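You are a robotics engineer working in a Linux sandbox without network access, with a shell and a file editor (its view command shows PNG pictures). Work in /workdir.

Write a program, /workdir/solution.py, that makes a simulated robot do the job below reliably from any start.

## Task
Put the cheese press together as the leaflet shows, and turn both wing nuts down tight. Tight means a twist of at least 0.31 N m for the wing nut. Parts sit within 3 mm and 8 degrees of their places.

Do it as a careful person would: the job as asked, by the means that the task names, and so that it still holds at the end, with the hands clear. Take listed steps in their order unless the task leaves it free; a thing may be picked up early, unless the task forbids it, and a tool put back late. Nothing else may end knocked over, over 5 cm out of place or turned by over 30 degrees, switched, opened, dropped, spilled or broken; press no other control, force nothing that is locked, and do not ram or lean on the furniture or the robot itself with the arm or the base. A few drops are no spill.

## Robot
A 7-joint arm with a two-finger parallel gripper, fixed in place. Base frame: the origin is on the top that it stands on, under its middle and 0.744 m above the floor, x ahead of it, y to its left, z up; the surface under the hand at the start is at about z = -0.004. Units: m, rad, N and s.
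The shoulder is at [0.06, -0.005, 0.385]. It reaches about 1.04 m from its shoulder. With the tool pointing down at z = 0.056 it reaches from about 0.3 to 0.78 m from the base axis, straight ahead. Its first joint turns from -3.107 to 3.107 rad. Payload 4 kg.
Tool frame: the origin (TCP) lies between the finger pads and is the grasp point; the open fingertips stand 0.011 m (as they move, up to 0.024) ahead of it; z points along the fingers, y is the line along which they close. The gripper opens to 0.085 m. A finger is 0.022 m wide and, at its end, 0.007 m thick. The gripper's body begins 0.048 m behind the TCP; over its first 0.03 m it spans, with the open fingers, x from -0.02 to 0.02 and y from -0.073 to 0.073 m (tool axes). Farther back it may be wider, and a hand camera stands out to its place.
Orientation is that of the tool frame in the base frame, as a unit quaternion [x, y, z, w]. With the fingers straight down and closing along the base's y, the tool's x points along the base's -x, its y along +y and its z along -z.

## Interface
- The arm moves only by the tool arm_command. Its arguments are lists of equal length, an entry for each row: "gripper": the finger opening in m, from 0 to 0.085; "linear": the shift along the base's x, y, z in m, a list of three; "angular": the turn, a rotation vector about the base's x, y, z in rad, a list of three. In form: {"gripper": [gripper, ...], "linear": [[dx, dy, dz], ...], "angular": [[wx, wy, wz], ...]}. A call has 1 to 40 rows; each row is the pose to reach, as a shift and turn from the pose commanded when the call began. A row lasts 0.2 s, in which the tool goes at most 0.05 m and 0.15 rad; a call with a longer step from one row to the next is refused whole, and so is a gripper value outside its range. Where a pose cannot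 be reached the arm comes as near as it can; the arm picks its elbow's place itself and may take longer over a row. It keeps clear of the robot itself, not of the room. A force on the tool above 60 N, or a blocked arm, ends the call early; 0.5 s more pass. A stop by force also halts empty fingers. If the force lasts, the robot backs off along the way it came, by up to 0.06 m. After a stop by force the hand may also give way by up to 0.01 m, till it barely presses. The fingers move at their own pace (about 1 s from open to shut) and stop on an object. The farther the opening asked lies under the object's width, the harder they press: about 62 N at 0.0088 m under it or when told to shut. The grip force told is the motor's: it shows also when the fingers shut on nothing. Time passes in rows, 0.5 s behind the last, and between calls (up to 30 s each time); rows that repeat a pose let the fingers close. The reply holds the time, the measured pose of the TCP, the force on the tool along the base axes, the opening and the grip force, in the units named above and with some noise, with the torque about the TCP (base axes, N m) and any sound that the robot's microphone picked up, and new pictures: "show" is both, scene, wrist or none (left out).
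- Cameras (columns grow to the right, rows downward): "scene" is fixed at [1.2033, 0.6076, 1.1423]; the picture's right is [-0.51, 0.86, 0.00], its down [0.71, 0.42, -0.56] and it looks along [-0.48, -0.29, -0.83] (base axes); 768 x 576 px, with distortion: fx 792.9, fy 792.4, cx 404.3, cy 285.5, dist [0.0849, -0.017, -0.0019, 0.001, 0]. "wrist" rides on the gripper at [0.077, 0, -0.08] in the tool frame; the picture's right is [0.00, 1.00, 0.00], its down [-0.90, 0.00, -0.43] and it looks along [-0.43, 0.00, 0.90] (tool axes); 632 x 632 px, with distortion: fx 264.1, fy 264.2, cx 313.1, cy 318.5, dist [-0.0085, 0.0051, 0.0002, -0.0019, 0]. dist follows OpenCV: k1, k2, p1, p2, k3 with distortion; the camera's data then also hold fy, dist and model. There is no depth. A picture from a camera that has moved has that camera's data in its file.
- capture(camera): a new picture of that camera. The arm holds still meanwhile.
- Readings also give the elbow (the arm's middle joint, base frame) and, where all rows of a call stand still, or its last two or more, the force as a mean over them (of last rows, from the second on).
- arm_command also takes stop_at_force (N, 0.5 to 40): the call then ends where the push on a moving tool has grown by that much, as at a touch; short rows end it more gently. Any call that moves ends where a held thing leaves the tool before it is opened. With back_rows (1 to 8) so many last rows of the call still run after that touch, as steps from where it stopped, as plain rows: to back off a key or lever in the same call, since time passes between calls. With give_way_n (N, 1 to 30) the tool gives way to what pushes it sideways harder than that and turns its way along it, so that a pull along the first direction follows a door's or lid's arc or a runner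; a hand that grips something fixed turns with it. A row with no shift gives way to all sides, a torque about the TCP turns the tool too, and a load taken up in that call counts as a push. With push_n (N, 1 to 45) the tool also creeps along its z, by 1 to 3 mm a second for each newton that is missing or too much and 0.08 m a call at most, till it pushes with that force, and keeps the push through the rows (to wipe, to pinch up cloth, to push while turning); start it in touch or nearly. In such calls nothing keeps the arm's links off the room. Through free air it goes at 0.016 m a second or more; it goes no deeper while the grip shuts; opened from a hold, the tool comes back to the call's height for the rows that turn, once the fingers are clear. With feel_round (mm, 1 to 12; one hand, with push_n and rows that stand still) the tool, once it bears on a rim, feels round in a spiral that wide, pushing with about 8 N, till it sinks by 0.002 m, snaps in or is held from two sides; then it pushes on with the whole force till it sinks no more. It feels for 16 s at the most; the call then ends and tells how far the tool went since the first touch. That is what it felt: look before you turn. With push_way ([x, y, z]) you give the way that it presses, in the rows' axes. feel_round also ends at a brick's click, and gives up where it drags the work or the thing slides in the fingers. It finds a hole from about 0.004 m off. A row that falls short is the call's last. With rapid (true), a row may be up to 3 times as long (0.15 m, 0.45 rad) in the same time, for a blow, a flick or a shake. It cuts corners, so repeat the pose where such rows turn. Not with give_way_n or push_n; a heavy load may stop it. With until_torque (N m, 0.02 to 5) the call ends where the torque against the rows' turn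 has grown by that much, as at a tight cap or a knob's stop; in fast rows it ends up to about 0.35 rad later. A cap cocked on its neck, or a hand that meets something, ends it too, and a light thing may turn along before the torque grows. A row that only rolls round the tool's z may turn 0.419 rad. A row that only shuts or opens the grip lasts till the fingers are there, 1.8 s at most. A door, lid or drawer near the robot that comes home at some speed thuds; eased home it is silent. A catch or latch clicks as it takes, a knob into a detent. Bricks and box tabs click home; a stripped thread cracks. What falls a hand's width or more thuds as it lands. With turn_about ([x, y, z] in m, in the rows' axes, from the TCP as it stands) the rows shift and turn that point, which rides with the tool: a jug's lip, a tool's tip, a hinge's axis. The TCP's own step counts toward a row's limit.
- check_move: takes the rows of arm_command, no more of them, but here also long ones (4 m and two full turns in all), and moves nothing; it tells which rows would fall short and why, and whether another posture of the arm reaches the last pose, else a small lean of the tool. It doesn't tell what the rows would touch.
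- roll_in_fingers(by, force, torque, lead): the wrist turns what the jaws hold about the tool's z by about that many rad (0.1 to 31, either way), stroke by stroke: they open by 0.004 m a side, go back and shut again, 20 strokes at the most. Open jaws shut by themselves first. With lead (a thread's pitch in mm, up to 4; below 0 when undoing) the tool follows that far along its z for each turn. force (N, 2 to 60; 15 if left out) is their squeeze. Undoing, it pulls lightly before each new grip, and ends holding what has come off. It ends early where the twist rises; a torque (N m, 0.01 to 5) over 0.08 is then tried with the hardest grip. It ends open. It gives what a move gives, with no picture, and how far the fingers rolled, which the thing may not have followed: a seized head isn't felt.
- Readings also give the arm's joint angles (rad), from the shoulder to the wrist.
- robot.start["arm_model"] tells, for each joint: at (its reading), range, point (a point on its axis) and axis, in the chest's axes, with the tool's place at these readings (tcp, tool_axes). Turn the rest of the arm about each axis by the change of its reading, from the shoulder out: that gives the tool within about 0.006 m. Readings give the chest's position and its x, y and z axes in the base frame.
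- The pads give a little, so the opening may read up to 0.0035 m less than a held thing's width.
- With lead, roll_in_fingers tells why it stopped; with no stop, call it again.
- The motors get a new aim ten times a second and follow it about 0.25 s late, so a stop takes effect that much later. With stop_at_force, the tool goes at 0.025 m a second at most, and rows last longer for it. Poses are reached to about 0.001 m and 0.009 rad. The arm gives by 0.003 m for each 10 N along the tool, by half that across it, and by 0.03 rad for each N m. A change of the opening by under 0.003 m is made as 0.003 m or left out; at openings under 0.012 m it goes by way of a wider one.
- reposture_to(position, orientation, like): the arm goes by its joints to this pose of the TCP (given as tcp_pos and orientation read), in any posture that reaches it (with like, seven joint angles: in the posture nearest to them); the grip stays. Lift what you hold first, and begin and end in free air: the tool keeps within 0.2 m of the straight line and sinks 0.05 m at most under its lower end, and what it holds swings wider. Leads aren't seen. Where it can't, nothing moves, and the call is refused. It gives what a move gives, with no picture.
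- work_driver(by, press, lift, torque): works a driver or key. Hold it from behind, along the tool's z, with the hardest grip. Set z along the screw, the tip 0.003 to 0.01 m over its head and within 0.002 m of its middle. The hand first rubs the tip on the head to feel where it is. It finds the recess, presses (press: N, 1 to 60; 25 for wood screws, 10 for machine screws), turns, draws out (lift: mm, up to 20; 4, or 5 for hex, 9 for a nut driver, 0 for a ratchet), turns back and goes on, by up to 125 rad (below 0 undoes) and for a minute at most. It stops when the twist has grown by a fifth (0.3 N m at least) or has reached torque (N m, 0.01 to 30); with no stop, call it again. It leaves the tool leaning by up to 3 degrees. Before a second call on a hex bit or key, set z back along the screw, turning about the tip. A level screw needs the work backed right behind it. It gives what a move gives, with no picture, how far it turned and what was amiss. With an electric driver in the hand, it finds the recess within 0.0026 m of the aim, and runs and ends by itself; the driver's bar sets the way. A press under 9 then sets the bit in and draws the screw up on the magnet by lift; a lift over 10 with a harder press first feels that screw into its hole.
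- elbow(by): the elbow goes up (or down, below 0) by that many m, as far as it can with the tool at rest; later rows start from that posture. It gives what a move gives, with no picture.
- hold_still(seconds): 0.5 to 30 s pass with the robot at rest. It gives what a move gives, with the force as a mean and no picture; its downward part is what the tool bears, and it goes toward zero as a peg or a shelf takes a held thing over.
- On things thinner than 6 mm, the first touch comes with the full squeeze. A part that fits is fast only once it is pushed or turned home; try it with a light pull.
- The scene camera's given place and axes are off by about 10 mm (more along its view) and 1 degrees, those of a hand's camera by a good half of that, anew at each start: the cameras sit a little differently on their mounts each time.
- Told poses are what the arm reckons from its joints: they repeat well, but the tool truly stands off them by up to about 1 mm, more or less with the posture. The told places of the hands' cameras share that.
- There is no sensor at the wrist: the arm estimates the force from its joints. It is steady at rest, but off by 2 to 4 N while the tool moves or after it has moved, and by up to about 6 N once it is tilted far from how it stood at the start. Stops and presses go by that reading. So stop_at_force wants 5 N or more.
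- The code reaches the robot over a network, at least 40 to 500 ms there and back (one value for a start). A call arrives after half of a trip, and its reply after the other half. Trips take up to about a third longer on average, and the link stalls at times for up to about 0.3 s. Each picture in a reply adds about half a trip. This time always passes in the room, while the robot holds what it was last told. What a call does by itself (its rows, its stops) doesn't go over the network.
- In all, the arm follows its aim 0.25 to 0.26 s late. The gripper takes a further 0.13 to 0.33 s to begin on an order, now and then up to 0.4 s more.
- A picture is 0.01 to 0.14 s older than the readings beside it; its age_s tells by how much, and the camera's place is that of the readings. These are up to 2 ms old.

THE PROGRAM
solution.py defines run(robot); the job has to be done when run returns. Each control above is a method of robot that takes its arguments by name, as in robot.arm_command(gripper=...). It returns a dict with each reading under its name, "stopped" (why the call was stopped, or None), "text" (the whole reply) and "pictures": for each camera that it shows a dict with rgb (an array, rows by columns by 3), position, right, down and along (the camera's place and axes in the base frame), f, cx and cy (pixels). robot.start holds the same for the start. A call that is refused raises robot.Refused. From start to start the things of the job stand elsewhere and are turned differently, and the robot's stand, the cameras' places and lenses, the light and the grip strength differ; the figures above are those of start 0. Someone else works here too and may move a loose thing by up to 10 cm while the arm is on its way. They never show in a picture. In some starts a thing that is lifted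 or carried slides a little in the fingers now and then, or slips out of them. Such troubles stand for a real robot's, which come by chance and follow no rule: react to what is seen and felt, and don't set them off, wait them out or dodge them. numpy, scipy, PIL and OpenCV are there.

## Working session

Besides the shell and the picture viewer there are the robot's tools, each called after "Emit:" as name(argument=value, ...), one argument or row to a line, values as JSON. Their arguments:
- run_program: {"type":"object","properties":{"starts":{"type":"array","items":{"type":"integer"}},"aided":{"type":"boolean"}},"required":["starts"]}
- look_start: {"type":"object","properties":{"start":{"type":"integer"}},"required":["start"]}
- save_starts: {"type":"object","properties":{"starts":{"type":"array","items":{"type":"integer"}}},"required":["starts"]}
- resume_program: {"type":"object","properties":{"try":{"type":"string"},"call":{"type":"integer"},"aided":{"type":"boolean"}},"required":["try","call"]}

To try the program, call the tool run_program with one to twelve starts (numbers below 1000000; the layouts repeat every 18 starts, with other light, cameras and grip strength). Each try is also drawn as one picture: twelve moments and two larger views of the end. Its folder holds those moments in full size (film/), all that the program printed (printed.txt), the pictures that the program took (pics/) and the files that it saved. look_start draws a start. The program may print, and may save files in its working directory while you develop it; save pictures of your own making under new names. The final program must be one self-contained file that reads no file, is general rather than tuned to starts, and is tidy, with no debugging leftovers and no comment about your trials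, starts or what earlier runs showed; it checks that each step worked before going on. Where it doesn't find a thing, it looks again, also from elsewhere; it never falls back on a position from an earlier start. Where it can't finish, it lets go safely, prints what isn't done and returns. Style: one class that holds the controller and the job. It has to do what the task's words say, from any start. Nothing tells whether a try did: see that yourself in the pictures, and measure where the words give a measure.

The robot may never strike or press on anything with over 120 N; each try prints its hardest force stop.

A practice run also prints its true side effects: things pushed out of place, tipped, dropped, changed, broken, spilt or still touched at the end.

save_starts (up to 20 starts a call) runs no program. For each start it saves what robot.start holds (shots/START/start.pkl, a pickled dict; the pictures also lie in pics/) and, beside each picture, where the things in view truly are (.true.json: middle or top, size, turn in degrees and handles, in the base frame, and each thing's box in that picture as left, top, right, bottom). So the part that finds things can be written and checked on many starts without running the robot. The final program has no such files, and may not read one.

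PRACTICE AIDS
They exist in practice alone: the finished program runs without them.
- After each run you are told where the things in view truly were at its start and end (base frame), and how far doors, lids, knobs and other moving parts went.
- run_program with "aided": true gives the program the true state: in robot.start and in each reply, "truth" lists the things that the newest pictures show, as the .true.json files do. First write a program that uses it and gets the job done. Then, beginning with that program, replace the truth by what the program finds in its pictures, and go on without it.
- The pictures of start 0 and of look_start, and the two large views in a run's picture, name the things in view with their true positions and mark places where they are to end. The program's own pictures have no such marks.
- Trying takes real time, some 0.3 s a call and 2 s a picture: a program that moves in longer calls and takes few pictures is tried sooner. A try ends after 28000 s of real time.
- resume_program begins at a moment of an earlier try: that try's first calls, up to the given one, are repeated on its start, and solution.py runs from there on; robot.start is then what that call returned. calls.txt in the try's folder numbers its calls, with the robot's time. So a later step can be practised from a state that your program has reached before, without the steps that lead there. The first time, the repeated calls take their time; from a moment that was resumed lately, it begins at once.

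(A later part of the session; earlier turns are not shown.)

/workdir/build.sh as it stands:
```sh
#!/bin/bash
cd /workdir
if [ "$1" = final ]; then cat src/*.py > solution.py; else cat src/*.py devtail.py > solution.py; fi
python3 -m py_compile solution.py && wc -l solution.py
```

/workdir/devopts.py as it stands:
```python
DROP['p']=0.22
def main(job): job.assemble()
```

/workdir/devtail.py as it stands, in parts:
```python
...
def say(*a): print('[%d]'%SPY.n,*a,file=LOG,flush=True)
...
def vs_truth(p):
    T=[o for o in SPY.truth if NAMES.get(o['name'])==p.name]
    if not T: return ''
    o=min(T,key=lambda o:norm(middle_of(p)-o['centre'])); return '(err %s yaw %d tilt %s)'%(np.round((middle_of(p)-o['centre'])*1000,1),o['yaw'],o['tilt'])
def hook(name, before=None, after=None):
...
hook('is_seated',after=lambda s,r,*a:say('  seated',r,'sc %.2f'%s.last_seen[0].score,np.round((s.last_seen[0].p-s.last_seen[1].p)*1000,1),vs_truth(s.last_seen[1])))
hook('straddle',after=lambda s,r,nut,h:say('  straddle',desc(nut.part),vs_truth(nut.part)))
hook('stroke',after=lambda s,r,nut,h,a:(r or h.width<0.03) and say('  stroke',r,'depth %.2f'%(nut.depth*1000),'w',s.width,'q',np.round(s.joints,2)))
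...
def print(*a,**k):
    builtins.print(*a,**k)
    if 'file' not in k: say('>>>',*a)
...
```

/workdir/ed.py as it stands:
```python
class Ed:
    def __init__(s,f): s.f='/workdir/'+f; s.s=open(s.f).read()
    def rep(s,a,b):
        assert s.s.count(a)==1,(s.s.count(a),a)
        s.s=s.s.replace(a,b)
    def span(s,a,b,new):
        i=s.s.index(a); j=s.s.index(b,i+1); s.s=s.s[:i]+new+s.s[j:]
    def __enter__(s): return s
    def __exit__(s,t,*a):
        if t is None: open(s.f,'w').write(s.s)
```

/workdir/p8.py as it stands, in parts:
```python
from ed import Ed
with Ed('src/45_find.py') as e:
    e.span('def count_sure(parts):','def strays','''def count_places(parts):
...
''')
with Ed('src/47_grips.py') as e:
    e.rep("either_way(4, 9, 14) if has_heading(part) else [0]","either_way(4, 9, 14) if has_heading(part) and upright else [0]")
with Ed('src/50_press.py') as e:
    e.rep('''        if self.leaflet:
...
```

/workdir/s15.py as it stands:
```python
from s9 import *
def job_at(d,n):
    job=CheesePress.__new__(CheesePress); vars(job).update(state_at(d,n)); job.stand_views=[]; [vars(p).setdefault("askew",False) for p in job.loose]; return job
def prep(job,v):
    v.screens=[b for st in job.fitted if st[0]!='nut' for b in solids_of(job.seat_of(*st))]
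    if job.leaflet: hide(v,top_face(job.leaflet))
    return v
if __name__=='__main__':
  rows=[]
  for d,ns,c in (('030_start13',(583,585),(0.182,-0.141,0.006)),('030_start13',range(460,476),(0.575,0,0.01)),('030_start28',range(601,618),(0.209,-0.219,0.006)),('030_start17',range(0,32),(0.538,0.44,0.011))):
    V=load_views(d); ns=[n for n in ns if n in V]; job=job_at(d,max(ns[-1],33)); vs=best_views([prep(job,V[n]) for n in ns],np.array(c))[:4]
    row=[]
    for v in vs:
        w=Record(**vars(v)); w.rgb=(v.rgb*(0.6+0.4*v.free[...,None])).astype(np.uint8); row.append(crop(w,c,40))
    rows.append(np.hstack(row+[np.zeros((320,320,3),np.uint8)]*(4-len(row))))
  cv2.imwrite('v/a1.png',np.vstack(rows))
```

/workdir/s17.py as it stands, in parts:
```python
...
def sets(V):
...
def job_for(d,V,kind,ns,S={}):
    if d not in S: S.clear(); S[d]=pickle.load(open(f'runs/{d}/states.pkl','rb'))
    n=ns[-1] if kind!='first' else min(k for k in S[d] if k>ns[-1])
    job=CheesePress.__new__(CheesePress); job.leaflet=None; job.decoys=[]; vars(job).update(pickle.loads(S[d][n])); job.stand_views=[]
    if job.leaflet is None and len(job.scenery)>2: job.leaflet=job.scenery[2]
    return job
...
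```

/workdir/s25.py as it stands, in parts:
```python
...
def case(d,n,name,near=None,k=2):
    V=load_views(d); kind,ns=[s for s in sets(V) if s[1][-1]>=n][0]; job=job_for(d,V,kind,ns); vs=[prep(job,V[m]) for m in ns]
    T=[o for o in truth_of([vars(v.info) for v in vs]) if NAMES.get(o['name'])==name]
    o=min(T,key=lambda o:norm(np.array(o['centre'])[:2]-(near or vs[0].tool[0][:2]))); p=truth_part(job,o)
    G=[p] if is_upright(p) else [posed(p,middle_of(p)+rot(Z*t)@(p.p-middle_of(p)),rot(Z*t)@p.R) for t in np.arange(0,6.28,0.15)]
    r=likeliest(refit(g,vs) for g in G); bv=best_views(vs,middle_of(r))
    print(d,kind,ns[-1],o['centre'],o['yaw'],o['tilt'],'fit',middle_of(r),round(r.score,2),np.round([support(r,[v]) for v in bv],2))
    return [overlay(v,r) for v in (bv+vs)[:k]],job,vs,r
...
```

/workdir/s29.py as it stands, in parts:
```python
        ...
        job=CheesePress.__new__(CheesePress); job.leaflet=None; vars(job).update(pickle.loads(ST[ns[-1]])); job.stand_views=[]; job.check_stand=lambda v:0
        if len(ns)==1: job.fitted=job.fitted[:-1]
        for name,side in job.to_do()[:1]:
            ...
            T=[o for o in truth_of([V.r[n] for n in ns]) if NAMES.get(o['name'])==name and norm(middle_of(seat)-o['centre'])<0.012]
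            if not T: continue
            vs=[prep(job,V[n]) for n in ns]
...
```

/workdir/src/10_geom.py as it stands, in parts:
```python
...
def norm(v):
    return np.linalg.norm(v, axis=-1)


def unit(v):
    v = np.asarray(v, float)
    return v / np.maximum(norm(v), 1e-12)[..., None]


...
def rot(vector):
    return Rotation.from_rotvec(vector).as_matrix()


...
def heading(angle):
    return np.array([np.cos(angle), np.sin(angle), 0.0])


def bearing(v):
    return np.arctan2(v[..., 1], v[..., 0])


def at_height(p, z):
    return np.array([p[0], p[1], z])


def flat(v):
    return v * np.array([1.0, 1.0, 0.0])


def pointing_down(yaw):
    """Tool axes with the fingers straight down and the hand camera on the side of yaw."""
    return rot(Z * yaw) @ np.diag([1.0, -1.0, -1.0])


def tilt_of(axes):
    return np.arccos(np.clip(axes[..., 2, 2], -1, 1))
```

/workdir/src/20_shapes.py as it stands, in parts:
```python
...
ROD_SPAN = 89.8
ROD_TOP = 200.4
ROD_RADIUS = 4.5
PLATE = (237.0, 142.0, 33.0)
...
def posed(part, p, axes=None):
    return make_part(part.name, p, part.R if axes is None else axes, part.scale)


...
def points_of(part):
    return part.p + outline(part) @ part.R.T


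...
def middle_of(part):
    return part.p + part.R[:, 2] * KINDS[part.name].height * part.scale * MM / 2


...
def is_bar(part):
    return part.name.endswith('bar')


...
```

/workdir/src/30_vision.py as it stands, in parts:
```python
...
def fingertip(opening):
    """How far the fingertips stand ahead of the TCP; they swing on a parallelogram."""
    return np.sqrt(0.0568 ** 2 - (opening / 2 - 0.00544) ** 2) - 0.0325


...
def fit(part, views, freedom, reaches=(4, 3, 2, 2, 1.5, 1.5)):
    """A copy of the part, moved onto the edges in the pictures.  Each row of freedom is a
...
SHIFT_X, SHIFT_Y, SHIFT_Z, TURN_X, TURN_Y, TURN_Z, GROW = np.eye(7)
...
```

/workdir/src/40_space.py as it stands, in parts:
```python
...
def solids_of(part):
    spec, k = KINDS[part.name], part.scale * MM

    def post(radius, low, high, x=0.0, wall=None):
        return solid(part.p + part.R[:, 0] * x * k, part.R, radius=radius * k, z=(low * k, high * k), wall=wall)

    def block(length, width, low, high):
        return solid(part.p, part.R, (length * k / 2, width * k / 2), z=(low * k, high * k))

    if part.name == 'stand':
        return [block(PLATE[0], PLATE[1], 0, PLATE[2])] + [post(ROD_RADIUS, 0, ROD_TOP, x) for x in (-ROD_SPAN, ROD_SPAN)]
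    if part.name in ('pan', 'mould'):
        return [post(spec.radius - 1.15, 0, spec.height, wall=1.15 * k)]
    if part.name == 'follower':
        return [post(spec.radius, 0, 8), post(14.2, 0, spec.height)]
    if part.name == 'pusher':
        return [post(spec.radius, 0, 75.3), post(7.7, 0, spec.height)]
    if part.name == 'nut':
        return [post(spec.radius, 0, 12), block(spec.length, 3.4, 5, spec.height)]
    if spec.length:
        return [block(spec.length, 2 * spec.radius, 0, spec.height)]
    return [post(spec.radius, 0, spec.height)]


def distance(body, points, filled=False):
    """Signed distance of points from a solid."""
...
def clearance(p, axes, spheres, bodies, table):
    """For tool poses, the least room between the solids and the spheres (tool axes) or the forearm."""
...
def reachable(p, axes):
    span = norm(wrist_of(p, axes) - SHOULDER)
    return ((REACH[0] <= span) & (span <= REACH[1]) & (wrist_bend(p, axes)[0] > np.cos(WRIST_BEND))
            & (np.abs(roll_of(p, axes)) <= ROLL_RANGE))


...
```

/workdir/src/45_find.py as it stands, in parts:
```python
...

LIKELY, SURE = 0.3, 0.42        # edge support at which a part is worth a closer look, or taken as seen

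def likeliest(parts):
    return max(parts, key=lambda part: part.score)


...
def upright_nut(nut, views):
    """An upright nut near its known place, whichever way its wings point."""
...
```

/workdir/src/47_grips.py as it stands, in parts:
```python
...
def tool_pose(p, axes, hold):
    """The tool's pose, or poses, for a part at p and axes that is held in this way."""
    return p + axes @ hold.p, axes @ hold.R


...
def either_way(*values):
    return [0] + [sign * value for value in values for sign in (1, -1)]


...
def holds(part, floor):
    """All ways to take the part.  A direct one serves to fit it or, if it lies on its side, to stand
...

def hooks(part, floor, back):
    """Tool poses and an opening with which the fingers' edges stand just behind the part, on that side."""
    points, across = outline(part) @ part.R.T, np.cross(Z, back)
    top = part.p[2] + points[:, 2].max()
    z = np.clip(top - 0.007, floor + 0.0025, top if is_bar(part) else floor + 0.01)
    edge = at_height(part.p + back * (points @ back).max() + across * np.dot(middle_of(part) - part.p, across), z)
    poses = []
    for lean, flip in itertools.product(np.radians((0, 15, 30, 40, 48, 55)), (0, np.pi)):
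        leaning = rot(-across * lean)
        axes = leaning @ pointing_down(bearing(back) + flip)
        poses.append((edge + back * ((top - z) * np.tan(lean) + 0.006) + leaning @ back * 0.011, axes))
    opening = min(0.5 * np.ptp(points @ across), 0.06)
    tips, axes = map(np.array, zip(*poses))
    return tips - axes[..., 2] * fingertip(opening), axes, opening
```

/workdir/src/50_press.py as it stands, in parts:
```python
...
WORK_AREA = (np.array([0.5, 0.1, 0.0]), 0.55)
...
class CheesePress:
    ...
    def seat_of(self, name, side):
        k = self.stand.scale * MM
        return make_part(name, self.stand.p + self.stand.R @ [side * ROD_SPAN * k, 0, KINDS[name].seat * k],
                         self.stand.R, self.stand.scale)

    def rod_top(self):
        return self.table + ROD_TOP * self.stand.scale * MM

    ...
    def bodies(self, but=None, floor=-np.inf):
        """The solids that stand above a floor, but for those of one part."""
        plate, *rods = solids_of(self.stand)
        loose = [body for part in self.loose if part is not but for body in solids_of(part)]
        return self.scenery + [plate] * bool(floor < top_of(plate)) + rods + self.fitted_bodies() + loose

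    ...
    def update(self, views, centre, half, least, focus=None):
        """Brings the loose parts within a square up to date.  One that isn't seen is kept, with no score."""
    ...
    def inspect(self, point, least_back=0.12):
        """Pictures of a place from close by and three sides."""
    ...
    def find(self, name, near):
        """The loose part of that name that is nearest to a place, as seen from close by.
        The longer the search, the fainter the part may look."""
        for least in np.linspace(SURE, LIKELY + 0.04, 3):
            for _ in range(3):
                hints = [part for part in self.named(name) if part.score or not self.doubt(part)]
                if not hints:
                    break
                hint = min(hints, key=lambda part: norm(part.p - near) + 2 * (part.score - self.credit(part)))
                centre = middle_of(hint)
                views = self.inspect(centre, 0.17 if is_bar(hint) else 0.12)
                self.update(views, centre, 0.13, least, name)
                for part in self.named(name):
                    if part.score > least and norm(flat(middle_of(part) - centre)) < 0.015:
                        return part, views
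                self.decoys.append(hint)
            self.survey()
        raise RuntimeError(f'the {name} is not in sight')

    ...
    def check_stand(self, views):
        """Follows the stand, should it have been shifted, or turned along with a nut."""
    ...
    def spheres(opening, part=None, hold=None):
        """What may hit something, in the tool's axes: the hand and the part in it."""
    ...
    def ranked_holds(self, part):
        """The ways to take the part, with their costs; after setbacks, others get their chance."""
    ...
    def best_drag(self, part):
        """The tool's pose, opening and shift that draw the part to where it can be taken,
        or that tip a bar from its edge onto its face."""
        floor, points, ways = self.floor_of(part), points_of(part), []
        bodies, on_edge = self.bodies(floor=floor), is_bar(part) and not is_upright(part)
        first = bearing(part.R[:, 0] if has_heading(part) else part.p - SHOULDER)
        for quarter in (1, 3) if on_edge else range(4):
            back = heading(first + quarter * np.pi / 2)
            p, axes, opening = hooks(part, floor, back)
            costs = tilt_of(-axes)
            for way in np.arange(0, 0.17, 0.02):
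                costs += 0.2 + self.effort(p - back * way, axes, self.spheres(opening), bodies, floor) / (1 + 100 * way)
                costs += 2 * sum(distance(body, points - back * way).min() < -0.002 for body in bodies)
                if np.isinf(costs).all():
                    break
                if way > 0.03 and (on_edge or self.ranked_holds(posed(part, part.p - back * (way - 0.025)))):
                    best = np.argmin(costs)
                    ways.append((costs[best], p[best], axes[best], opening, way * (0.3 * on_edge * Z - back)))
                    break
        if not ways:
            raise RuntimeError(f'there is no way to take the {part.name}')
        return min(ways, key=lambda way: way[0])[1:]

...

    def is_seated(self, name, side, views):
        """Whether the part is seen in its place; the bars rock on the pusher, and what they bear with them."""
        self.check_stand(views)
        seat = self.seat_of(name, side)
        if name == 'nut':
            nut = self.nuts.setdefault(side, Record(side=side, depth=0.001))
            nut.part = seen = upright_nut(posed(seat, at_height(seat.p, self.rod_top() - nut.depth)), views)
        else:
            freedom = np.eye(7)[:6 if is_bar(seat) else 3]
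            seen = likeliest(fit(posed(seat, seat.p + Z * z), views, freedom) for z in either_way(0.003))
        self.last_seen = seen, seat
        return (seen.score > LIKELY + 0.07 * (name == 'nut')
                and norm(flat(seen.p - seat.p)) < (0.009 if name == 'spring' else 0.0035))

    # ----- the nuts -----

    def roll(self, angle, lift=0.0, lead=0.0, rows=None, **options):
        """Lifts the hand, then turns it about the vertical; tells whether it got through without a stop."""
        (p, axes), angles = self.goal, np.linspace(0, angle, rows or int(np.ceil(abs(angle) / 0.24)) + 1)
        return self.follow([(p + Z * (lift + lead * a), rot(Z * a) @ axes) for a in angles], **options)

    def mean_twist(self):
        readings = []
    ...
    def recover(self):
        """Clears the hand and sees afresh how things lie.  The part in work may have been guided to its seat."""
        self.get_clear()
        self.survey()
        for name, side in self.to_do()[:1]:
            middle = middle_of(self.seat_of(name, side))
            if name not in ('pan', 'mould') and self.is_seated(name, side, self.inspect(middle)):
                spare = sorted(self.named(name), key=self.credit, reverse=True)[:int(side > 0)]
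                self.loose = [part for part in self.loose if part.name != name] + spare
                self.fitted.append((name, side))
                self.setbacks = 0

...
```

```bash
cd /workdir && cat > p9.py <<'E'
from ed import Ed
with Ed('src/50_press.py') as e:
    e.span('    def is_seated','    # ----- the nuts','''    def is_seated(self, name, side, views, least=LIKELY):
        """Whether the part is seen in its place; the bars rock on the pusher, and what they bear with them."""
        self.check_stand(views)
        seat = self.seat_of(name, side)
        if name == 'nut':
            nut = self.nuts.setdefault(side, Record(side=side, depth=0.001))
            nut.part = seen = upright_nut(posed(seat, at_height(seat.p, self.rod_top() - nut.depth)), views)
        else:
            freedom = [SHIFT_X, SHIFT_Y] + [TURN_X, TURN_Y, TURN_Z] * is_bar(seat)
            seen = likeliest(fit(posed(seat, seat.p + Z * z), views, freedom) for z in either_way(0.003))
        self.last_seen = seen, seat
        return seen.score > least and norm(flat(seen.p - seat.p)) < (0.009 if name == 'spring' else 0.0045)

''')
    e.rep("self.is_seated(name, side, self.inspect(middle)):","self.is_seated(name, side, self.inspect(middle), PLAIN):")
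    e.rep("np.linspace(SURE, LIKELY + 0.04, 3)","(SURE, PLAIN, PLAIN - 0.03)")
with Ed('src/45_find.py') as e:
    e.rep("LIKELY, SURE = 0.3, 0.42        # edge support at which a part is worth a closer look, or taken as seen",
      """LIKELY = 0.3        # edge support at which a part is worth a closer look
PLAIN = 0.37        # at which it is taken as seen where it is expected
SURE = 0.42         # at which it is taken as seen anywhere""")
E
python3 p9.py; sed -i "s/        if len(ns)==1: job.fitted=job.fitted\[:-1\]/        if len(ns)==1: continue\n        job.fitted=V.r[ns[0]]['fitted']/; s/            if not T: continue//" s29.py; (python3 s29.py $(ls runs | grep -E '^030') > o1.txt &  python3 s29.py $(ls runs | grep -E '^034') > o2.txt; wait); cat o1.txt o2.txt | sed 's/np.float64//g' | grep -v ^False
```

```text
('nut', False, 2) 5 score 0.24 0.27 0.28 off 12.8 z -0.2 9.5
('pressure bar', False, 2) 7 score 0.15 0.16 0.17 off 0.9 z -3.0 0.0
True 034_start19 [95, 97] pan 0 (0.31, (0.7), (0.0))
True 034_start19 [99, 101] pan 0 (0.32, (0.7), (-3.0))
True 034_start19 [240, 242] follower 0 (0.45, (0.8), (3.0))
True 034_start25 [260, 262] spring 1 (0.59, (1.3), (-3.0))
True 034_start25 [298, 300] spring -1 (0.56, (1.3), (-3.0))
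True 034_start26 [112, 114] mould 0 (0.38, (0.9), (3.0))
True 034_start26 [264, 266] spring 1 (0.57, (0.8), (0.0))
True 034_start26 [391, 393] collar 1 (0.42, (0.4), (3.0))
True 034_start34 [211, 213] pusher 0 (0.62, (1.9), (0.0))
True 034_start34 [300, 302] spring 1 (0.4, (1.3), (-3.0))
True 034_start34 [335, 337] spring -1 (0.5, (1.3), (-3.0))
True 034_start34 [375, 377] top bar 0 (0.5, (0.9), (-3.0))
('collar', False, 2) 5 score 0.23 0.23 0.25 off 1.7 z -3.0 3.0
('collar', True, 2) 1 score 0.42 0.42 0.42 off 0.4 z 3.0 3.0
('follower', True, 2) 1 score 0.45 0.45 0.45 off 0.8 z 3.0 3.0
('mould', False, 2) 21 score 0.25 0.27 0.29 off 1.3 z -3.0 0.0
('mould', True, 2) 1 score 0.38 0.38 0.38 off 0.9 z 3.0 3.0
('nut', False, 2) 12 score 0.24 0.245 0.3 off 7.2 z 0.9 4.0
('pan', True, 2) 2 score 0.31 0.315 0.32 off 0.7 z -3.0 0.0
('pressure bar', False, 2) 5 score 0.16 0.17 0.18 off 1.1 z 0.0 0.0
('pusher', False, 2) 5 score 0.15 0.16 0.18 off 0.8 z -3.0 -3.0
('pusher', True, 2) 1 score 0.62 0.62 0.62 off 1.9 z 0.0 0.0
('spring', True, 2) 5 score 0.4 0.56 0.59 off 1.3 z -3.0 0.0
('top bar', True, 2) 1 score 0.5 0.5 0.5 off 0.9 z -3.0 -3.0
```

```bash
cd /workdir && sed -i 's/for z in either_way(0.003))/for z in (0.003, 0, -0.003, -0.006))/' src/50_press.py && sed -i 's/    if job.leaflet: hide(v,top_face(job.leaflet))/    job.hide_leaflet(v)/' s15.py && cat prof3.py && cat > s31.py <<'E'
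from s17 import *
d='034_start25'; V=load_views(d)
for kind,ns in [s for s in sets(V) if s[0]=='survey' and s[1][0]>555][:3]:
    job=job_for(d,V,kind,ns); vs=[prep(job,V[n]) for n in ns]; job.decoys=[]; job.loose=[]; t=time.time()
    job.update(vs,*WORK_AREA,LIKELY,'nut'); print([(p.name,middle_of(p),round(p.score,2),np.degrees(tilt_of(p.R))) for p in job.loose],time.time()-t)
    p=job.loose[0]
    for c,h in job.ranked_holds(p)[:3]:
        a=p.R@h.R; print(round(c,2),h.direct,np.degrees(np.arcsin(a[2,0])))
E
python3 s31.py & python3 prof3.py 034_start24;  python3 prof3.py 034_start22; wait
```

```text
from s17 import *
import resource,cProfile,pstats
def mem(t): print(t,'%.1fs cpu'%time.process_time(),'peak %d MB'%(resource.getrusage(resource.RUSAGE_SELF).ru_maxrss/1024),flush=True)
d=sys.argv[1]; V=load_views(d); ns=sets(V)[0][1]; mem('start')
S=pickle.load(open('shots/0/start.pkl','rb'))
job=CheesePress(Record(start=S)); it=iter(ns)
def look():
    v=V[next(it)]; remount(v,np.zeros(6)); return v
job.look=look; job.go_home=lambda:0; job.swing_to=lambda *a:0
for f in ('matched_rays','solve_mount','find_stand','sightings'):
    def w(*a,f=globals()[f],**k):
        r=f(*a,**k); mem(f.__name__+' '+str(a[0])[:12]); return r
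    globals()[f]=w
pr=cProfile.Profile(); pr.enable(); job.get_bearings(); pr.disable(); mem('end')
print([(p.name[:3],round(p.score,2),round(np.degrees(tilt_of(p.R)))) for p in job.loose])
if len(sys.argv)>2: pstats.Stats(pr).sort_stats('tottime').print_stats(10)
start 0.4s cpu peak 99 MB
end 17.6s cpu peak 330 MB
[('pan', 0.59, 0), ('mou', 0.61, 0), ('fol', 0.6, 0), ('pus', 0.5, 0), ('pre', 0.7, 0), ('top', 0.67, 0), ('spr', 0.62, 0), ('spr', 0.45, 0), ('nut', 0.51, 119), ('nut', 0.47, 0), ('col', 0.72, 0), ('col', 0.62, 0)]
start 0.3s cpu peak 98 MB
[('nut', array([0.5882, 0.0971, 0.0035]), 0.44, np.float64(96.7))] 8.192487478256226
[('nut', array([0.5883, 0.099 , 0.0028]), 0.51, np.float64(119.0))] 14.533735752105713
[('nut', array([0.588 , 0.0988, 0.0028]), 0.51, np.float64(119.0))] 11.946260452270508
end 18.7s cpu peak 326 MB
[('pan', 0.51, 0), ('mou', 0.43, 0), ('fol', 0.61, 0), ('pus', 0.53, 0), ('pre', 0.55, 0), ('top', 0.58, 0), ('spr', 0.52, 0), ('spr', 0.48, 0), ('nut', 0.44, 0), ('nut', 0.37, 0), ('col', 0.56, 0), ('col', 0.47, 0)]
```

```bash
cd /workdir && cat > s31.py <<'E'
from s25 import *
d='034_start25'
_,job,vs,p=case(d,590,'nut',(0.587,0.099)); job.loose=[p]
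print(job.leaflet.R[:,2],distance(job.leaflet,points_of(p)).min(),distance(job.leaflet,middle_of(p)),p.R[:,0],p.R[:,2],job.leaflet.R[:,0])
for h in holds(p,job.table):
    q,a=tool_pose(p.p,p.R,h); sp=job.spheres(h.open); c=q+sp[:,:3]@a.T; dd=distance(job.leaflet,c)-sp[:,3]
    print(h.direct,round(np.degrees(np.arcsin(a[2,0]))),reachable(q,a),round(dd.min()*1000,1),sp[dd.argmin()])
try: print(job.best_drag(p))
except Exception as e: print(e)
E
python3 s31.py
```

```text
034_start25 survey 590 [0.587, 0.099, 0.002] -2.0 119 fit [0.5882 0.0989 0.0028] 0.51 [0.55 0.49 0.46 0.6  0.57 0.49]
[-0.5732 -0.6489  0.5003] -0.0012921851397007754 0.012856932623821109 [ 0.9998 -0.02    0.    ] [-0.0175 -0.8744 -0.4848] [ 0.7495 -0.662   0.    ]
False 0 True -16.9 [ 0.08   0.01  -0.094  0.029]
False 15 True -9.5 [0.0075 0.0316 0.0161 0.0035]
False -15 True -43.7 [ 0.08   0.01  -0.094  0.029]
False 30 True -8.7 [0.0075 0.0316 0.0161 0.0035]
False -30 True -45.5 [ 0.08   0.01  -0.094  0.029]
True 50 True -5.3 [0.0075 0.0316 0.0161 0.0035]
False -50 True -58.6 [ 0.     0.    -0.15   0.052]
True 58 True -5.2 [-0.0075  0.0316  0.0161  0.0035]
False -58 True -59.3 [ 0.     0.    -0.125  0.048]
True 65 True -5.9 [-0.0075  0.0316  0.0161  0.0035]
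False -65 True -66.6 [ 0.     0.    -0.1    0.046]
False 0 True -10.7 [-0.0075 -0.0316  0.0161  0.0035]
False 15 True -9.0 [-0.0075 -0.0316  0.0161  0.0035]
False -15 True -9.5 [-0.0075 -0.0316  0.0161  0.0035]
False 30 True -21.8 [-0.007  -0.0582 -0.07    0.013 ]
False -30 True -8.7 [-0.0075 -0.0316  0.0161  0.0035]
False 50 True -58.6 [ 0.     0.    -0.15   0.052]
True -50 True -5.3 [-0.0075 -0.0316  0.0161  0.0035]
False 58 True -59.3 [ 0.     0.    -0.125  0.048]
True -58 True -5.2 [ 0.0075 -0.0316  0.0161  0.0035]
False 65 True -66.6 [ 0.     0.    -0.1    0.046]
True -65 True -5.9 [ 0.0075 -0.0316  0.0161  0.0035]
there is no way to take the nut
```

```bash
cd /workdir && cat > p10.py <<'E'
from ed import Ed
with Ed('src/47_grips.py') as e:
    e.s=e.s[:e.s.index('def hooks')]+'''def hooks(part, floor, back, aside):
    """Tool poses and an opening with which the fingers' edges stand just behind the part, on the side
    of back; aside is how far off its middle, as a share of its breadth."""
    points, across = points_of(part), np.cross(Z, back)
    breadth, top = np.ptp(points @ across), points[:, 2].max()
    opening = 0.0 if aside else min(0.5 * breadth, 0.06)
    lane = (points @ across).min() + (0.5 + aside) * breadth
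    ahead = points[np.abs(points @ across - lane) < opening / 2 + 0.009]
    z = np.clip(top - 0.007, floor + 0.0025, top if is_bar(part) else floor + (0.003 if part.name == 'nut' else 0.01))
    edge = back * (ahead @ back).max() + across * lane + Z * z
    poses = []
    for lean, flip in itertools.product(np.radians((0, 15, 30, 40, 48, 55)), (0, np.pi)):
        leaning = rot(-across * lean)
        axes = leaning @ pointing_down(bearing(back) + flip)
        poses.append((edge + back * ((top - z) * np.tan(lean) + 0.006) + leaning @ back * 0.011, axes))
    tips, axes = map(np.array, zip(*poses))
    return tips - axes[..., 2] * fingertip(opening), axes, opening
'''
with Ed('src/50_press.py') as e:
    e.span("        for quarter in (1, 3)","            for way in np.arange(0, 0.17",'''        sides = (4, 12) if on_edge else range(0, 16, 4 if is_bar(part) else 1)
        for side, aside in itertools.product(sides, either_way(0.35)):
            back = heading(first + side * np.pi / 8)
            p, axes, opening = hooks(part, floor, back, aside)
            costs = tilt_of(-axes) + 2 * abs(aside) + 0.2 * bool(side % 4)
''')
E
python3 p10.py; time python3 s31.py | tail -4; cat t7.py | head -40
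```

```text
True -58 True -5.2 [ 0.0075 -0.0316  0.0161  0.0035]
False 65 True -66.6 [ 0.     0.    -0.1    0.046]
True -65 True -5.9 [ 0.0075 -0.0316  0.0161  0.0035]
there is no way to take the nut
from t5 import *
for name,tilt in (('mould',90),('follower',126.5),('collar',90),('pressure bar',90),('top bar',90)):
    out=[]
    for yaw in np.arange(0,6.2,0.8):
        job=world(0); job.loose=[]; part=resting(name,np.radians(tilt),job.table,job.stand.scale)
        part=posed(part,rot(Z*yaw)@part.p+[0.66,0.15,0],rot(Z*yaw)@part.R); job.loose=[part]; s=''
        for i in range(4):
            hold,turn=job.choose(part,job.seat_of(name,int(name=='collar')),i)
            if hold is None:
                job.loose=[]; p,a,o,sh=job.best_drag(part); s+='drag z%.3f l%.0f %s'%(p[2]-job.table,np.degrees(tilt_of(-a)),sh.round(3)); break
            if turn is not None: break
            try: part,x=shift(job,part,hold); s+=x[:8]+x[x.index(']')+1:]
            except RuntimeError as e: s+=str(e); break
        out.append(s)
    print(name,' | '.join(out))
real	0m12.764s
user	0m12.698s
sys	0m0.105s
```

```bash
cd /workdir && cat > s32.py <<'E'
from s25 import *
d='034_start25'
_,job,vs,part=case(d,590,'nut',(0.587,0.099)); job.loose=[]
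floor=job.table; first=bearing(part.R[:,0])
for side,aside in itertools.product(range(16),either_way(0.35)):
    back=heading(first+side*np.pi/8); p,axes,o=hooks(part,floor,back,aside)
    sp=job.spheres(o)
    r=[clearance(p-back*w,axes,sp,job.bodies(floor=floor),floor).max()*1000 for w in (0,0.04,0.08)]
    print(side,aside,round(np.dot(-back,unit(flat(job.leaflet.R[:,2]))),2),np.round(r,1))
E
python3 s32.py
```

```text
034_start25 survey 590 [0.587, 0.099, 0.002] -2.0 119 fit [0.5882 0.0989 0.0028] 0.51 [0.55 0.49 0.46 0.6  0.57 0.49]
0 0 0.65 [-25.   -2.6  19.8]
0 0.35 0.65 [-26.2  -3.8  18.6]
0 -0.35 0.65 [-14.7   7.7  30.1]
1 0 0.89 [-30.5   0.3  31.1]
1 0.35 0.89 [-26.8   4.   34.8]
1 -0.35 0.89 [-22.7   8.1  38.9]
2 0 1.0 [-28.    6.5  41. ]
2 0.35 1.0 [-26.3   8.2  42.7]
2 -0.35 1.0 [-26.4   8.2  42.7]
3 0 0.95 [-28.3   4.7  37.7]
3 0.35 0.95 [-19.5  13.5  43. ]
3 -0.35 0.95 [-26.5   6.5  39.4]
4 0 0.76 [-25.7   0.8  27.2]
4 0.35 0.76 [-8.8 17.6 43. ]
4 -0.35 0.76 [-26.8  -0.4  26. ]
5 0 0.46 [-15.5   0.3  16.2]
5 0.35 0.46 [ 6.7 22.6 38.4]
5 -0.35 0.46 [-18.2  -2.3  13.5]
6 0 0.08 [-2.4  0.4  3.2]
6 0.35 0.08 [12.1 14.9 17.7]
6 -0.35 0.08 [-11.6  -8.7  -5.9]
7 0 -0.31 [  8.2  -2.4 -13. ]
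7 0.35 -0.31 [20.4  9.8 -0.8]
7 -0.35 -0.31 [ -0.3 -10.9 -21.5]
8 0 -0.65 [ 19.   -3.4 -25.8]
8 0.35 -0.65 [ 29.4   7.  -15.4]
8 -0.35 -0.65 [ 16.7  -5.7 -28.1]
9 0 -0.89 [ 33.8   3.  -27.8]
9 0.35 -0.89 [ 35.2   4.4 -26.4]
9 -0.35 -0.89 [ 29.8  -1.  -31.8]
10 0 -1.0 [ 36.2   1.7 -32.8]
10 0.35 -1.0 [ 16.  -18.5 -53. ]
10 -0.35 -1.0 [ 35.2   0.7 -33.8]
11 0 -0.95 [ 30.6  -2.4 -35.4]
11 0.35 -0.95 [ 16.4 -16.6 -49.5]
11 -0.35 -0.95 [ 35.6   2.6 -30.3]
12 0 -0.76 [ 14.1 -12.3 -38.8]
12 0.35 -0.76 [ 11.5 -15.  -41.4]
12 -0.35 -0.76 [ 29.4   3.  -23.4]
13 0 -0.46 [  9.2  -6.6 -22.4]
13 0.35 -0.46 [  4.4 -11.4 -27.3]
13 -0.35 -0.46 [23.4  7.6 -8.2]
14 0 -0.08 [ 1.6 -1.2 -4.1]
14 0.35 -0.08 [ -7.8 -10.6 -13.5]
14 -0.35 -0.08 [14.3 11.4 11.2]
15 0 0.31 [-10.4   0.2  10.8]
15 0.35 0.31 [-13.1  -2.5   8.1]
15 -0.35 0.31 [ 7.2 17.8 28.3]
```

```bash
cd /workdir && sed -i 's/^try: print(job.best_drag/job.loose=[]\ntry: print(job.best_drag/' s31.py; time python3 s31.py | tail -3; grep -n "last_seen" src/*.py devtail.py; awk 'length>120{print FILENAME": "FNR": "length}' src/*.py
```

```text
(array([0.5624, 0.1179, 0.0242]), array([[ 0.3517, -0.9313, -0.0942],
       [-0.8996, -0.3641,  0.2411],
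       [-0.2588, -0.    , -0.9659]]), 0.0, array([ 0.0218, -0.0559,  0.    ]))
src/50_press.py:563:        self.last_seen = seen, seat
devtail.py:73:hook('is_seated',after=lambda s,r,*a:say('  seated',r,'sc %.2f'%s.last_seen[0].score,np.round((s.last_seen[0].p-s.last_seen[1].p)*1000,1),vs_truth(s.last_seen[1])))
src/40_space.py: 38: 122
real	0m10.336s
user	0m10.462s
sys	0m0.036s
```

```bash
cd /workdir && python3 - <<'E'
from ed import Ed
with Ed('src/50_press.py') as e:
    e.rep("        self.last_seen = seen, seat\n","")
with Ed('src/40_space.py') as e:
    e.rep("        return [block(PLATE[0], PLATE[1], 0, PLATE[2])] + [post(ROD_RADIUS, 0, ROD_TOP, x) for x in (-ROD_SPAN, ROD_SPAN)]",
          "        return [block(*PLATE[:2], 0, PLATE[2])] + [post(ROD_RADIUS, 0, ROD_TOP, x) for x in (-ROD_SPAN, ROD_SPAN)]")
with Ed('devtail.py') as e:
    e.span("hook('is_seated'","hook('straddle'","""LAST=[None]; _likeliest=likeliest
def likeliest(parts): LAST[0]=_likeliest(parts); return LAST[0]
hook('is_seated',after=lambda s,r,n,side,*a:say('  seated',r,'sc %.2f'%LAST[0].score,np.round((LAST[0].p-s.seat_of(n,side).p)*1000,1),vs_truth(s.seat_of(n,side))))
""")
E
echo "def main(job): job.assemble()" > devopts.py; ./build.sh; df -h /workdir | tail -1; du -sh runs
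```

```text
1845 solution.py
/dev/vda        252G  5.5G   76G   7% /
4.1G	runs
```

Emit:
run_program(
  starts=[37,38,39,40,48,52],
  aided=true,
)

```text
start 37: the simulator could not run this start; take another

start 38: the program ran to its end; ended at 1270 s after 593 calls; force stops 0; side effects: none; picture: runs/035_start38/film.png
truly, at the start (base frame, m): cheese press stand middle [0.358, 0.109, 0.095], turned -130.0 degrees; whey pan middle [0.452, 0.291, 0.006], turned 140.0 degrees; cheese mould middle [0.563, 0.121, 0.03], turned 50.0 degrees; follower disc middle [0.621, 0.306, 0.021], turned -130.0 degrees; pusher block middle [0.496, 0.403, 0.038], turned -46.0 degrees; pressure bar middle [0.648, 0.407, 0.005], turned 142.0 degrees; top bar middle [0.727, 0.239, 0.001], turned 34.0 degrees; coil spring middle [0.572, 0.209, 0.015], turned -146.0 degrees; thrust collar middle [0.572, 0.364, 0.001], turned 132.0 degrees; coil spring middle [0.541, 0.429, 0.015], turned -121.0 degrees; thrust collar middle [0.452, 0.291, 0.005], turned 140.0 degrees; wing nut middle [0.648, 0.244, 0.008], turned 50.0 degrees; wing nut middle [0.506, 0.191, 0.004], turned -14.0 degrees; cheese press leaflet middle [0.592, -0.087, 0.129], turned -130.0 degrees
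truly, at the end (base frame, m): cheese press stand middle [0.358, 0.108, 0.095], turned -130.0 degrees; whey pan middle [0.359, 0.108, 0.035], turned 130.0 degrees; cheese mould middle [0.358, 0.108, 0.062], turned 129.0 degrees; follower disc middle [0.358, 0.108, 0.057], turned -110.0 degrees; pusher block middle [0.358, 0.108, 0.082], turned -72.0 degrees; pressure bar middle [0.358, 0.108, 0.122], turned -130.0 degrees; top bar middle [0.358, 0.108, 0.172], turned 50.0 degrees; coil spring middle [0.414, 0.175, 0.149], turned -141.0 degrees; thrust collar middle [0.302, 0.041, 0.18], turned 153.0 degrees; thrust collar middle [0.414, 0.176, 0.18], turned 174.0 degrees; wing nut middle [0.302, 0.041, 0.196], turned 34.0 degrees; wing nut middle [0.415, 0.176, 0.196], turned -114.0 degrees; cheese press leaflet middle [0.592, -0.087, 0.129], turned -130.0 degrees
The press is put together, and both wing nuts are tight.

start 39: the program ran to its end; ended at 1398 s after 642 calls; force stops 0; side effects: none; picture: runs/035_start39/film.png
truly, at the start (base frame, m): cheese press stand middle [0.392, 0.077, 0.095], turned -180.0 degrees; whey pan middle [0.592, 0.123, 0.002], turned 90.0 degrees; cheese mould middle [0.601, -0.012, 0.027], turned 1.0 degrees; follower disc middle [0.712, 0.003, 0.018], turned -180.0 degrees; pusher block middle [0.692, 0.103, 0.035], turned -90.0 degrees; pressure bar middle [0.802, 0.053, 0.001], turned 90.0 degrees; top bar middle [0.706, -0.123, -0.003], turned 8.0 degrees; coil spring middle [0.483, -0.081, 0.011], turned -149.0 degrees; thrust collar middle [0.762, 0.073, -0.004], turned 90.0 degrees; coil spring middle [0.728, -0.065, 0.011], turned -68.0 degrees; thrust collar middle [0.592, 0.123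, 0.0], turned 90.0 degrees; wing nut middle [0.697, 0.16, -0.001], turned 15.0 degrees; wing nut middle [0.702, 0.063, 0.004], turned -180.0 degrees; cheese press leaflet middle [0.37, -0.232, 0.117], turned 176.0 degrees
truly, at the end (base frame, m): cheese press stand middle [0.392, 0.077, 0.095], turned -180.0 degrees; whey pan middle [0.391, 0.077, 0.031], turned 76.0 degrees; cheese mould middle [0.392, 0.077, 0.06], turned 29.0 degrees; follower disc middle [0.392, 0.077, 0.055], turned -120.0 degrees; pusher block middle [0.392, 0.077, 0.081], turned -44.0 degrees; pressure bar middle [0.392, 0.077, 0.123], turned 0.0 degrees; top bar middle [0.391, 0.077, 0.176], turned 0.0 degrees; coil spring middle [0.484, 0.077, 0.152], turned -134.0 degrees; thrust collar middle [0.299, 0.076, 0.185], turned 75.0 degrees; coil spring middle [0.299, 0.077, 0.152], turned 22.0 degrees; thrust collar middle [0.485, 0.077, 0.185], turned 76.0 degrees; wing nut middle [0.484, 0.077, 0.201], turned 88.0 degrees; wing nut middle [0.299, 0.077, 0.201], turned -129.0 degrees; cheese press leaflet middle [0.37, -0.232, 0.117], turned 176.0 degrees
The press is put together, and both wing nuts are tight.

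start 40: the program ran to its end; ended at 1714 s after 1058 calls; force stops 0; side effects: none; picture: runs/035_start40/film.png
truly, at the start (base frame, m): cheese press stand middle [0.312, 0.209, 0.099], turned -141.0 degrees; whey pan middle [0.44, 0.369, 0.006], turned -141.0 degrees; cheese mould middle [0.528, 0.26, 0.032], turned 39.0 degrees; follower disc middle [0.609, 0.351, 0.022], turned -141.0 degrees; pusher block middle [0.531, 0.416, 0.04], turned -141.0 degrees; pressure bar middle [0.608, 0.518, 0.005], turned -49.0 degrees; top bar middle [0.719, 0.275, 0.002], turned 55.0 degrees; coil spring middle [0.594, 0.435, 0.016], turned -18.0 degrees; thrust collar middle [0.511, 0.478, 0.001], turned -117.0 degrees; coil spring middle [0.556, 0.493, 0.016], turned 11.0 degrees; thrust collar middle [0.44, 0.369, 0.005], turned 129.0 degrees; wing nut middle [0.623, 0.285, 0.008], turned 39.0 degrees; wing nut middle [0.564, 0.391, 0.008], turned -141.0 degrees
truly, at the end (base frame, m): cheese press stand middle [0.313, 0.21, 0.099], turned -142.0 degrees; whey pan middle [0.312, 0.209, 0.036], turned -148.0 degrees; cheese mould middle [0.312, 0.208, 0.065], turned 77.0 degrees; follower disc middle [0.311, 0.208, 0.06], turned -43.0 degrees; pusher block middle [0.312, 0.208, 0.086], turned -103.0 degrees; pressure bar middle [0.313, 0.209, 0.128], turned -142.0 degrees; top bar middle [0.312, 0.21, 0.18], turned 38.0 degrees; coil spring middle [0.385, 0.267, 0.155], turned -39.0 degrees; thrust collar middle [0.24, 0.154, 0.191], turned -3.0 degrees; coil spring middle [0.241, 0.153, 0.157], turned 35.0 degrees; thrust collar middle [0.385, 0.267, 0.188], turned 137.0 degrees; wing nut middle [0.241, 0.153, 0.207], turned 155.0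 degrees; wing nut middle [0.385, 0.267, 0.204], turned 64.0 degrees; cheese press leaflet middle [0.512, -0.03, 0.127], turned -142.0 degrees
The press is put together, and both wing nuts are tight.

start 48: the program ran to its end; ended at 1460 s after 701 calls; force stops 0; side effects: none; picture: runs/035_start48/film.png
truly, at the start (base frame, m): cheese press stand middle [0.385, 0.086, 0.103], turned 177.0 degrees; whey pan middle [0.587, 0.121, 0.008], turned 177.0 degrees; cheese mould middle [0.573, -0.026, 0.034], turned 0.0 degrees; follower disc middle [0.701, -0.005, 0.024], turned 87.0 degrees; pusher block middle [0.686, 0.096, 0.042], turned -93.0 degrees; pressure bar middle [0.827, 0.137, 0.007], turned 91.0 degrees; top bar middle [0.747, -0.121, 0.003], turned -2.0 degrees; coil spring middle [0.749, 0.085, 0.018], turned -130.0 degrees; thrust collar middle [0.817, -0.043, 0.002], turned 17.0 degrees; coil spring middle [0.751, -0.07, 0.018], turned -89.0 degrees; thrust collar middle [0.587, 0.121, 0.006], turned 87.0 degrees; wing nut middle [0.668, -0.063, 0.01], turned -3.0 degrees; wing nut middle [0.702, 0.148, 0.005], turned 11.0 degrees; cheese press leaflet middle [0.363, -0.217, 0.123], turned 177.0 degrees
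truly, at the end (base frame, m): cheese press stand middle [0.385, 0.087, 0.103], turned 176.0 degrees; whey pan middle [0.385, 0.086, 0.038], turned 175.0 degrees; cheese mould middle [0.385, 0.087, 0.068], turned 23.0 degrees; follower disc middle [0.385, 0.087, 0.062], turned 68.0 degrees; pusher block middle [0.385, 0.086, 0.089], turned -67.0 degrees; pressure bar middle [0.385, 0.087, 0.132], turned -4.0 degrees; top bar middle [0.384, 0.086, 0.185], turned -5.0 degrees; coil spring middle [0.291, 0.094, 0.161], turned -119.0 degrees; thrust collar middle [0.478, 0.079, 0.195], turned -6.0 degrees; coil spring middle [0.479, 0.079, 0.161], turned -2.0 degrees; thrust collar middle [0.29, 0.094, 0.195], turned 71.0 degrees; wing nut middle [0.479, 0.08, 0.211], turned -135.0 degrees; wing nut middle [0.291, 0.094, 0.211], turned -124.0 degrees; cheese press leaflet middle [0.363, -0.217, 0.123], turned 177.0 degrees
Setback: the spring slipped out of the fingers.
The press is put together, and both wing nuts are tight.

start 52: the program ran to its end; ended at 1778 s after 1027 calls; force stops 0; side effects: none; picture: runs/035_start52/film.png
truly, at the start (base frame, m): cheese press stand middle [0.305, 0.261, 0.09], turned -137.0 degrees; whey pan middle [0.42, 0.431, 0.001], turned -137.0 degrees; cheese mould middle [0.507, 0.338, 0.025], turned 47.0 degrees; follower disc middle [0.589, 0.425, 0.016], turned -137.0 degrees; pusher block middle [0.471, 0.536, 0.033], turned -135.0 degrees; pressure bar middle [0.743, 0.408, 0.0], turned -58.0 degrees; top bar middle [0.604, 0.304, -0.004], turned -139.0 degrees; coil spring middle [0.542, 0.496, 0.01], turned 170.0 degrees; thrust collar middle [0.522, 0.575, -0.005], turned 79.0 degrees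; coil spring middle [0.645, 0.395, 0.01], turned -47.0 degrees; thrust collar middle [0.42, 0.431, -0.001], turned 133.0 degrees; wing nut middle [0.609, 0.361, 0.002], turned 43.0 degrees; wing nut middle [0.617, 0.518, -0.002], turned 25.0 degrees; cheese press leaflet middle [0.52, 0.042, 0.115], turned -137.0 degrees
truly, at the end (base frame, m): cheese press stand middle [0.306, 0.261, 0.09], turned -137.0 degrees; whey pan middle [0.305, 0.261, 0.029], turned -154.0 degrees; cheese mould middle [0.306, 0.262, 0.057], turned 74.0 degrees; follower disc middle [0.307, 0.262, 0.052], turned -49.0 degrees; pusher block middle [0.307, 0.262, 0.077], turned -107.0 degrees; pressure bar middle [0.306, 0.262, 0.117], turned -137.0 degrees; top bar middle [0.306, 0.261, 0.167], turned -137.0 degrees; coil spring middle [0.37, 0.322, 0.145], turned 168.0 degrees; thrust collar middle [0.241, 0.201, 0.175], turned 16.0 degrees; coil spring middle [0.241, 0.202, 0.143], turned -49.0 degrees; thrust collar middle [0.37, 0.321, 0.177], turned 177.0 degrees; wing nut middle [0.37, 0.321, 0.192], turned -145.0 degrees; wing nut middle [0.241, 0.201, 0.19], turned -110.0 degrees; cheese press leaflet middle [0.52, 0.042, 0.115], turned -137.0 degrees
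The press is put together, and both wing nuts are tight.
```

```bash
cd /workdir; for s in 38 39 40 48 52; do echo "== $s"; grep -E "SURVEY|drag|Setback|end t" runs/035_start$s/log.txt | cut -c1-150; grep -A40 "seated" runs/035_start$s/log.txt | tail -22 | grep -E "stroke|twist" | cut -c1-60 | tr '\n' ';'; echo; done
```

```text
== 38
[593] end t 1269.8 real 1624
[491]   stroke True depth 7.81 w 0.0428 q [ 0.66  0.47  0.27;[501]   stroke True depth 7.83 w 0.0173 q [ 0.42  0.47 -0.05;[520]   twist 0.48;[528]   stroke True depth 7.88 w 0.0428 q [ 0.56  0.23  0.48;[538]   stroke True depth 7.90 w 0.0173 q [ 0.34  0.21  0.21;[562]   twist 0.61;[574]   stroke True depth 7.84 w 0.0165 q [ 0.47  0.46  0.02;[592]   twist 0.58;
== 39
[642] end t 1397.8 real 1800
[532]   stroke True depth 8.38 w 0.0452 q [ 0.49  0.55  0.44;[542]   stroke True depth 8.39 w 0.0188 q [ 0.28  0.52  0.14;[569]   twist 0.56;[578]   stroke True depth 8.61 w 0.0452 q [ 0.79  0.24  0.57;[588]   stroke True depth 8.62 w 0.0188 q [ 0.55  0.21  0.29;[612]   twist 0.49;[623]   stroke True depth 8.39 w 0.0196 q [ 0.3   0.52  0.18;[641]   twist 0.56;
== 40
[1058] end t 1714.3 real 3023
[604]   stroke True depth 5.89 w 0.0179 q [ 0.57  0.17 -0.15;[664]   stroke True depth 5.92 w 0.0179 q [-0.    0.26 -0.83;[748]   stroke True depth 5.93 w 0.0175 q [ 0.03  0.24 -0.79;[806]   twist 0.46;[817]   stroke False depth 8.88 w 0.0175 q [ 0.75  0.49  0.1;[824]   stroke True depth 9.28 w 0.0449 q [ 0.71  0.5   0.04;[834]   stroke True depth 9.31 w 0.0183 q [ 0.51  0.51 -0.25;[852]   twist 0.61;[863]   stroke True depth 5.94 w 0.0175 q [ 0.05  0.23 -0.74;[914]   stroke True depth 5.94 w 0.0175 q [ 0.08  0.23 -0.72;[1002]   stroke True depth 5.96 w 0.0175 q [ 0.12  0.22 -0.6;[1057]   twist 0.56;
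== 48
[240] >>> Setback: the spring slipped out of the fingers.
[257] SURVEY [('top', 0.71), ('spr', 0.74), ('nut', 0.6), ('nut', 0.54), ('col', 0.73), ('col', 0.67)]
[701] end t 1459.9 real 1991
[519]   stroke False depth 5.63 w 0.0187 q [-0.09  0.21 -0.5;[534]   stroke True depth 7.39 w 0.046 q [-0.34  0.28 -0.84 ;[544]   stroke True depth 7.47 w 0.0185 q [-0.5   0.35 -1.08;[588]   stroke False depth 7.66 w 0.0185 q [-0.27  0.26 -0.7;[595]   stroke True depth 7.78 w 0.046 q [ 0.07  0.2  -0.35 ;[605]   stroke True depth 7.81 w 0.0185 q [-0.1   0.22 -0.56;[631]   twist 0.82;[640]   stroke True depth 8.61 w 0.046 q [ 0.17  0.5  -0.03 ;[650]   stroke True depth 8.63 w 0.0185 q [-0.02  0.52 -0.3 ;[669]   twist 0.50;[681]   stroke True depth 7.83 w 0.0185 q [ 0.05  0.2  -0.39;[700]   twist 0.69;
== 52
[375]   drag [0.649 0.534 0.02 ] lean 30 0.012206460245532916 [-0.036 -0.017  0.   ]
[1027] end t 1778.1 real 2866
[549]   stroke True depth 5.60 w 0.0172 q [ 0.99  0.56  0.28;[593]   stroke True depth 5.62 w 0.0172 q [ 1.    0.56  0.29;[645]   stroke True depth 5.63 w 0.0172 q [ 1.03  0.57  0.33;[717]   stroke True depth 5.65 w 0.0172 q [ 1.06  0.57  0.37;[770]   stroke True depth 5.66 w 0.0172 q [ 1.05  0.57  0.37;[861]   twist 0.48;[873]   stroke True depth 8.06 w 0.0384 q [ 0.84  0.29  0.02;[883]   stroke True depth 8.09 w 0.0172 q [ 1.16  0.28  0.39;[914]   stroke True depth 8.11 w 0.0172 q [ 1.15  0.28  0.39;[937]   twist 0.63;[948]   stroke True depth 5.68 w 0.0176 q [ 1.11  0.59  0.46;[1026]   twist 0.45;
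```

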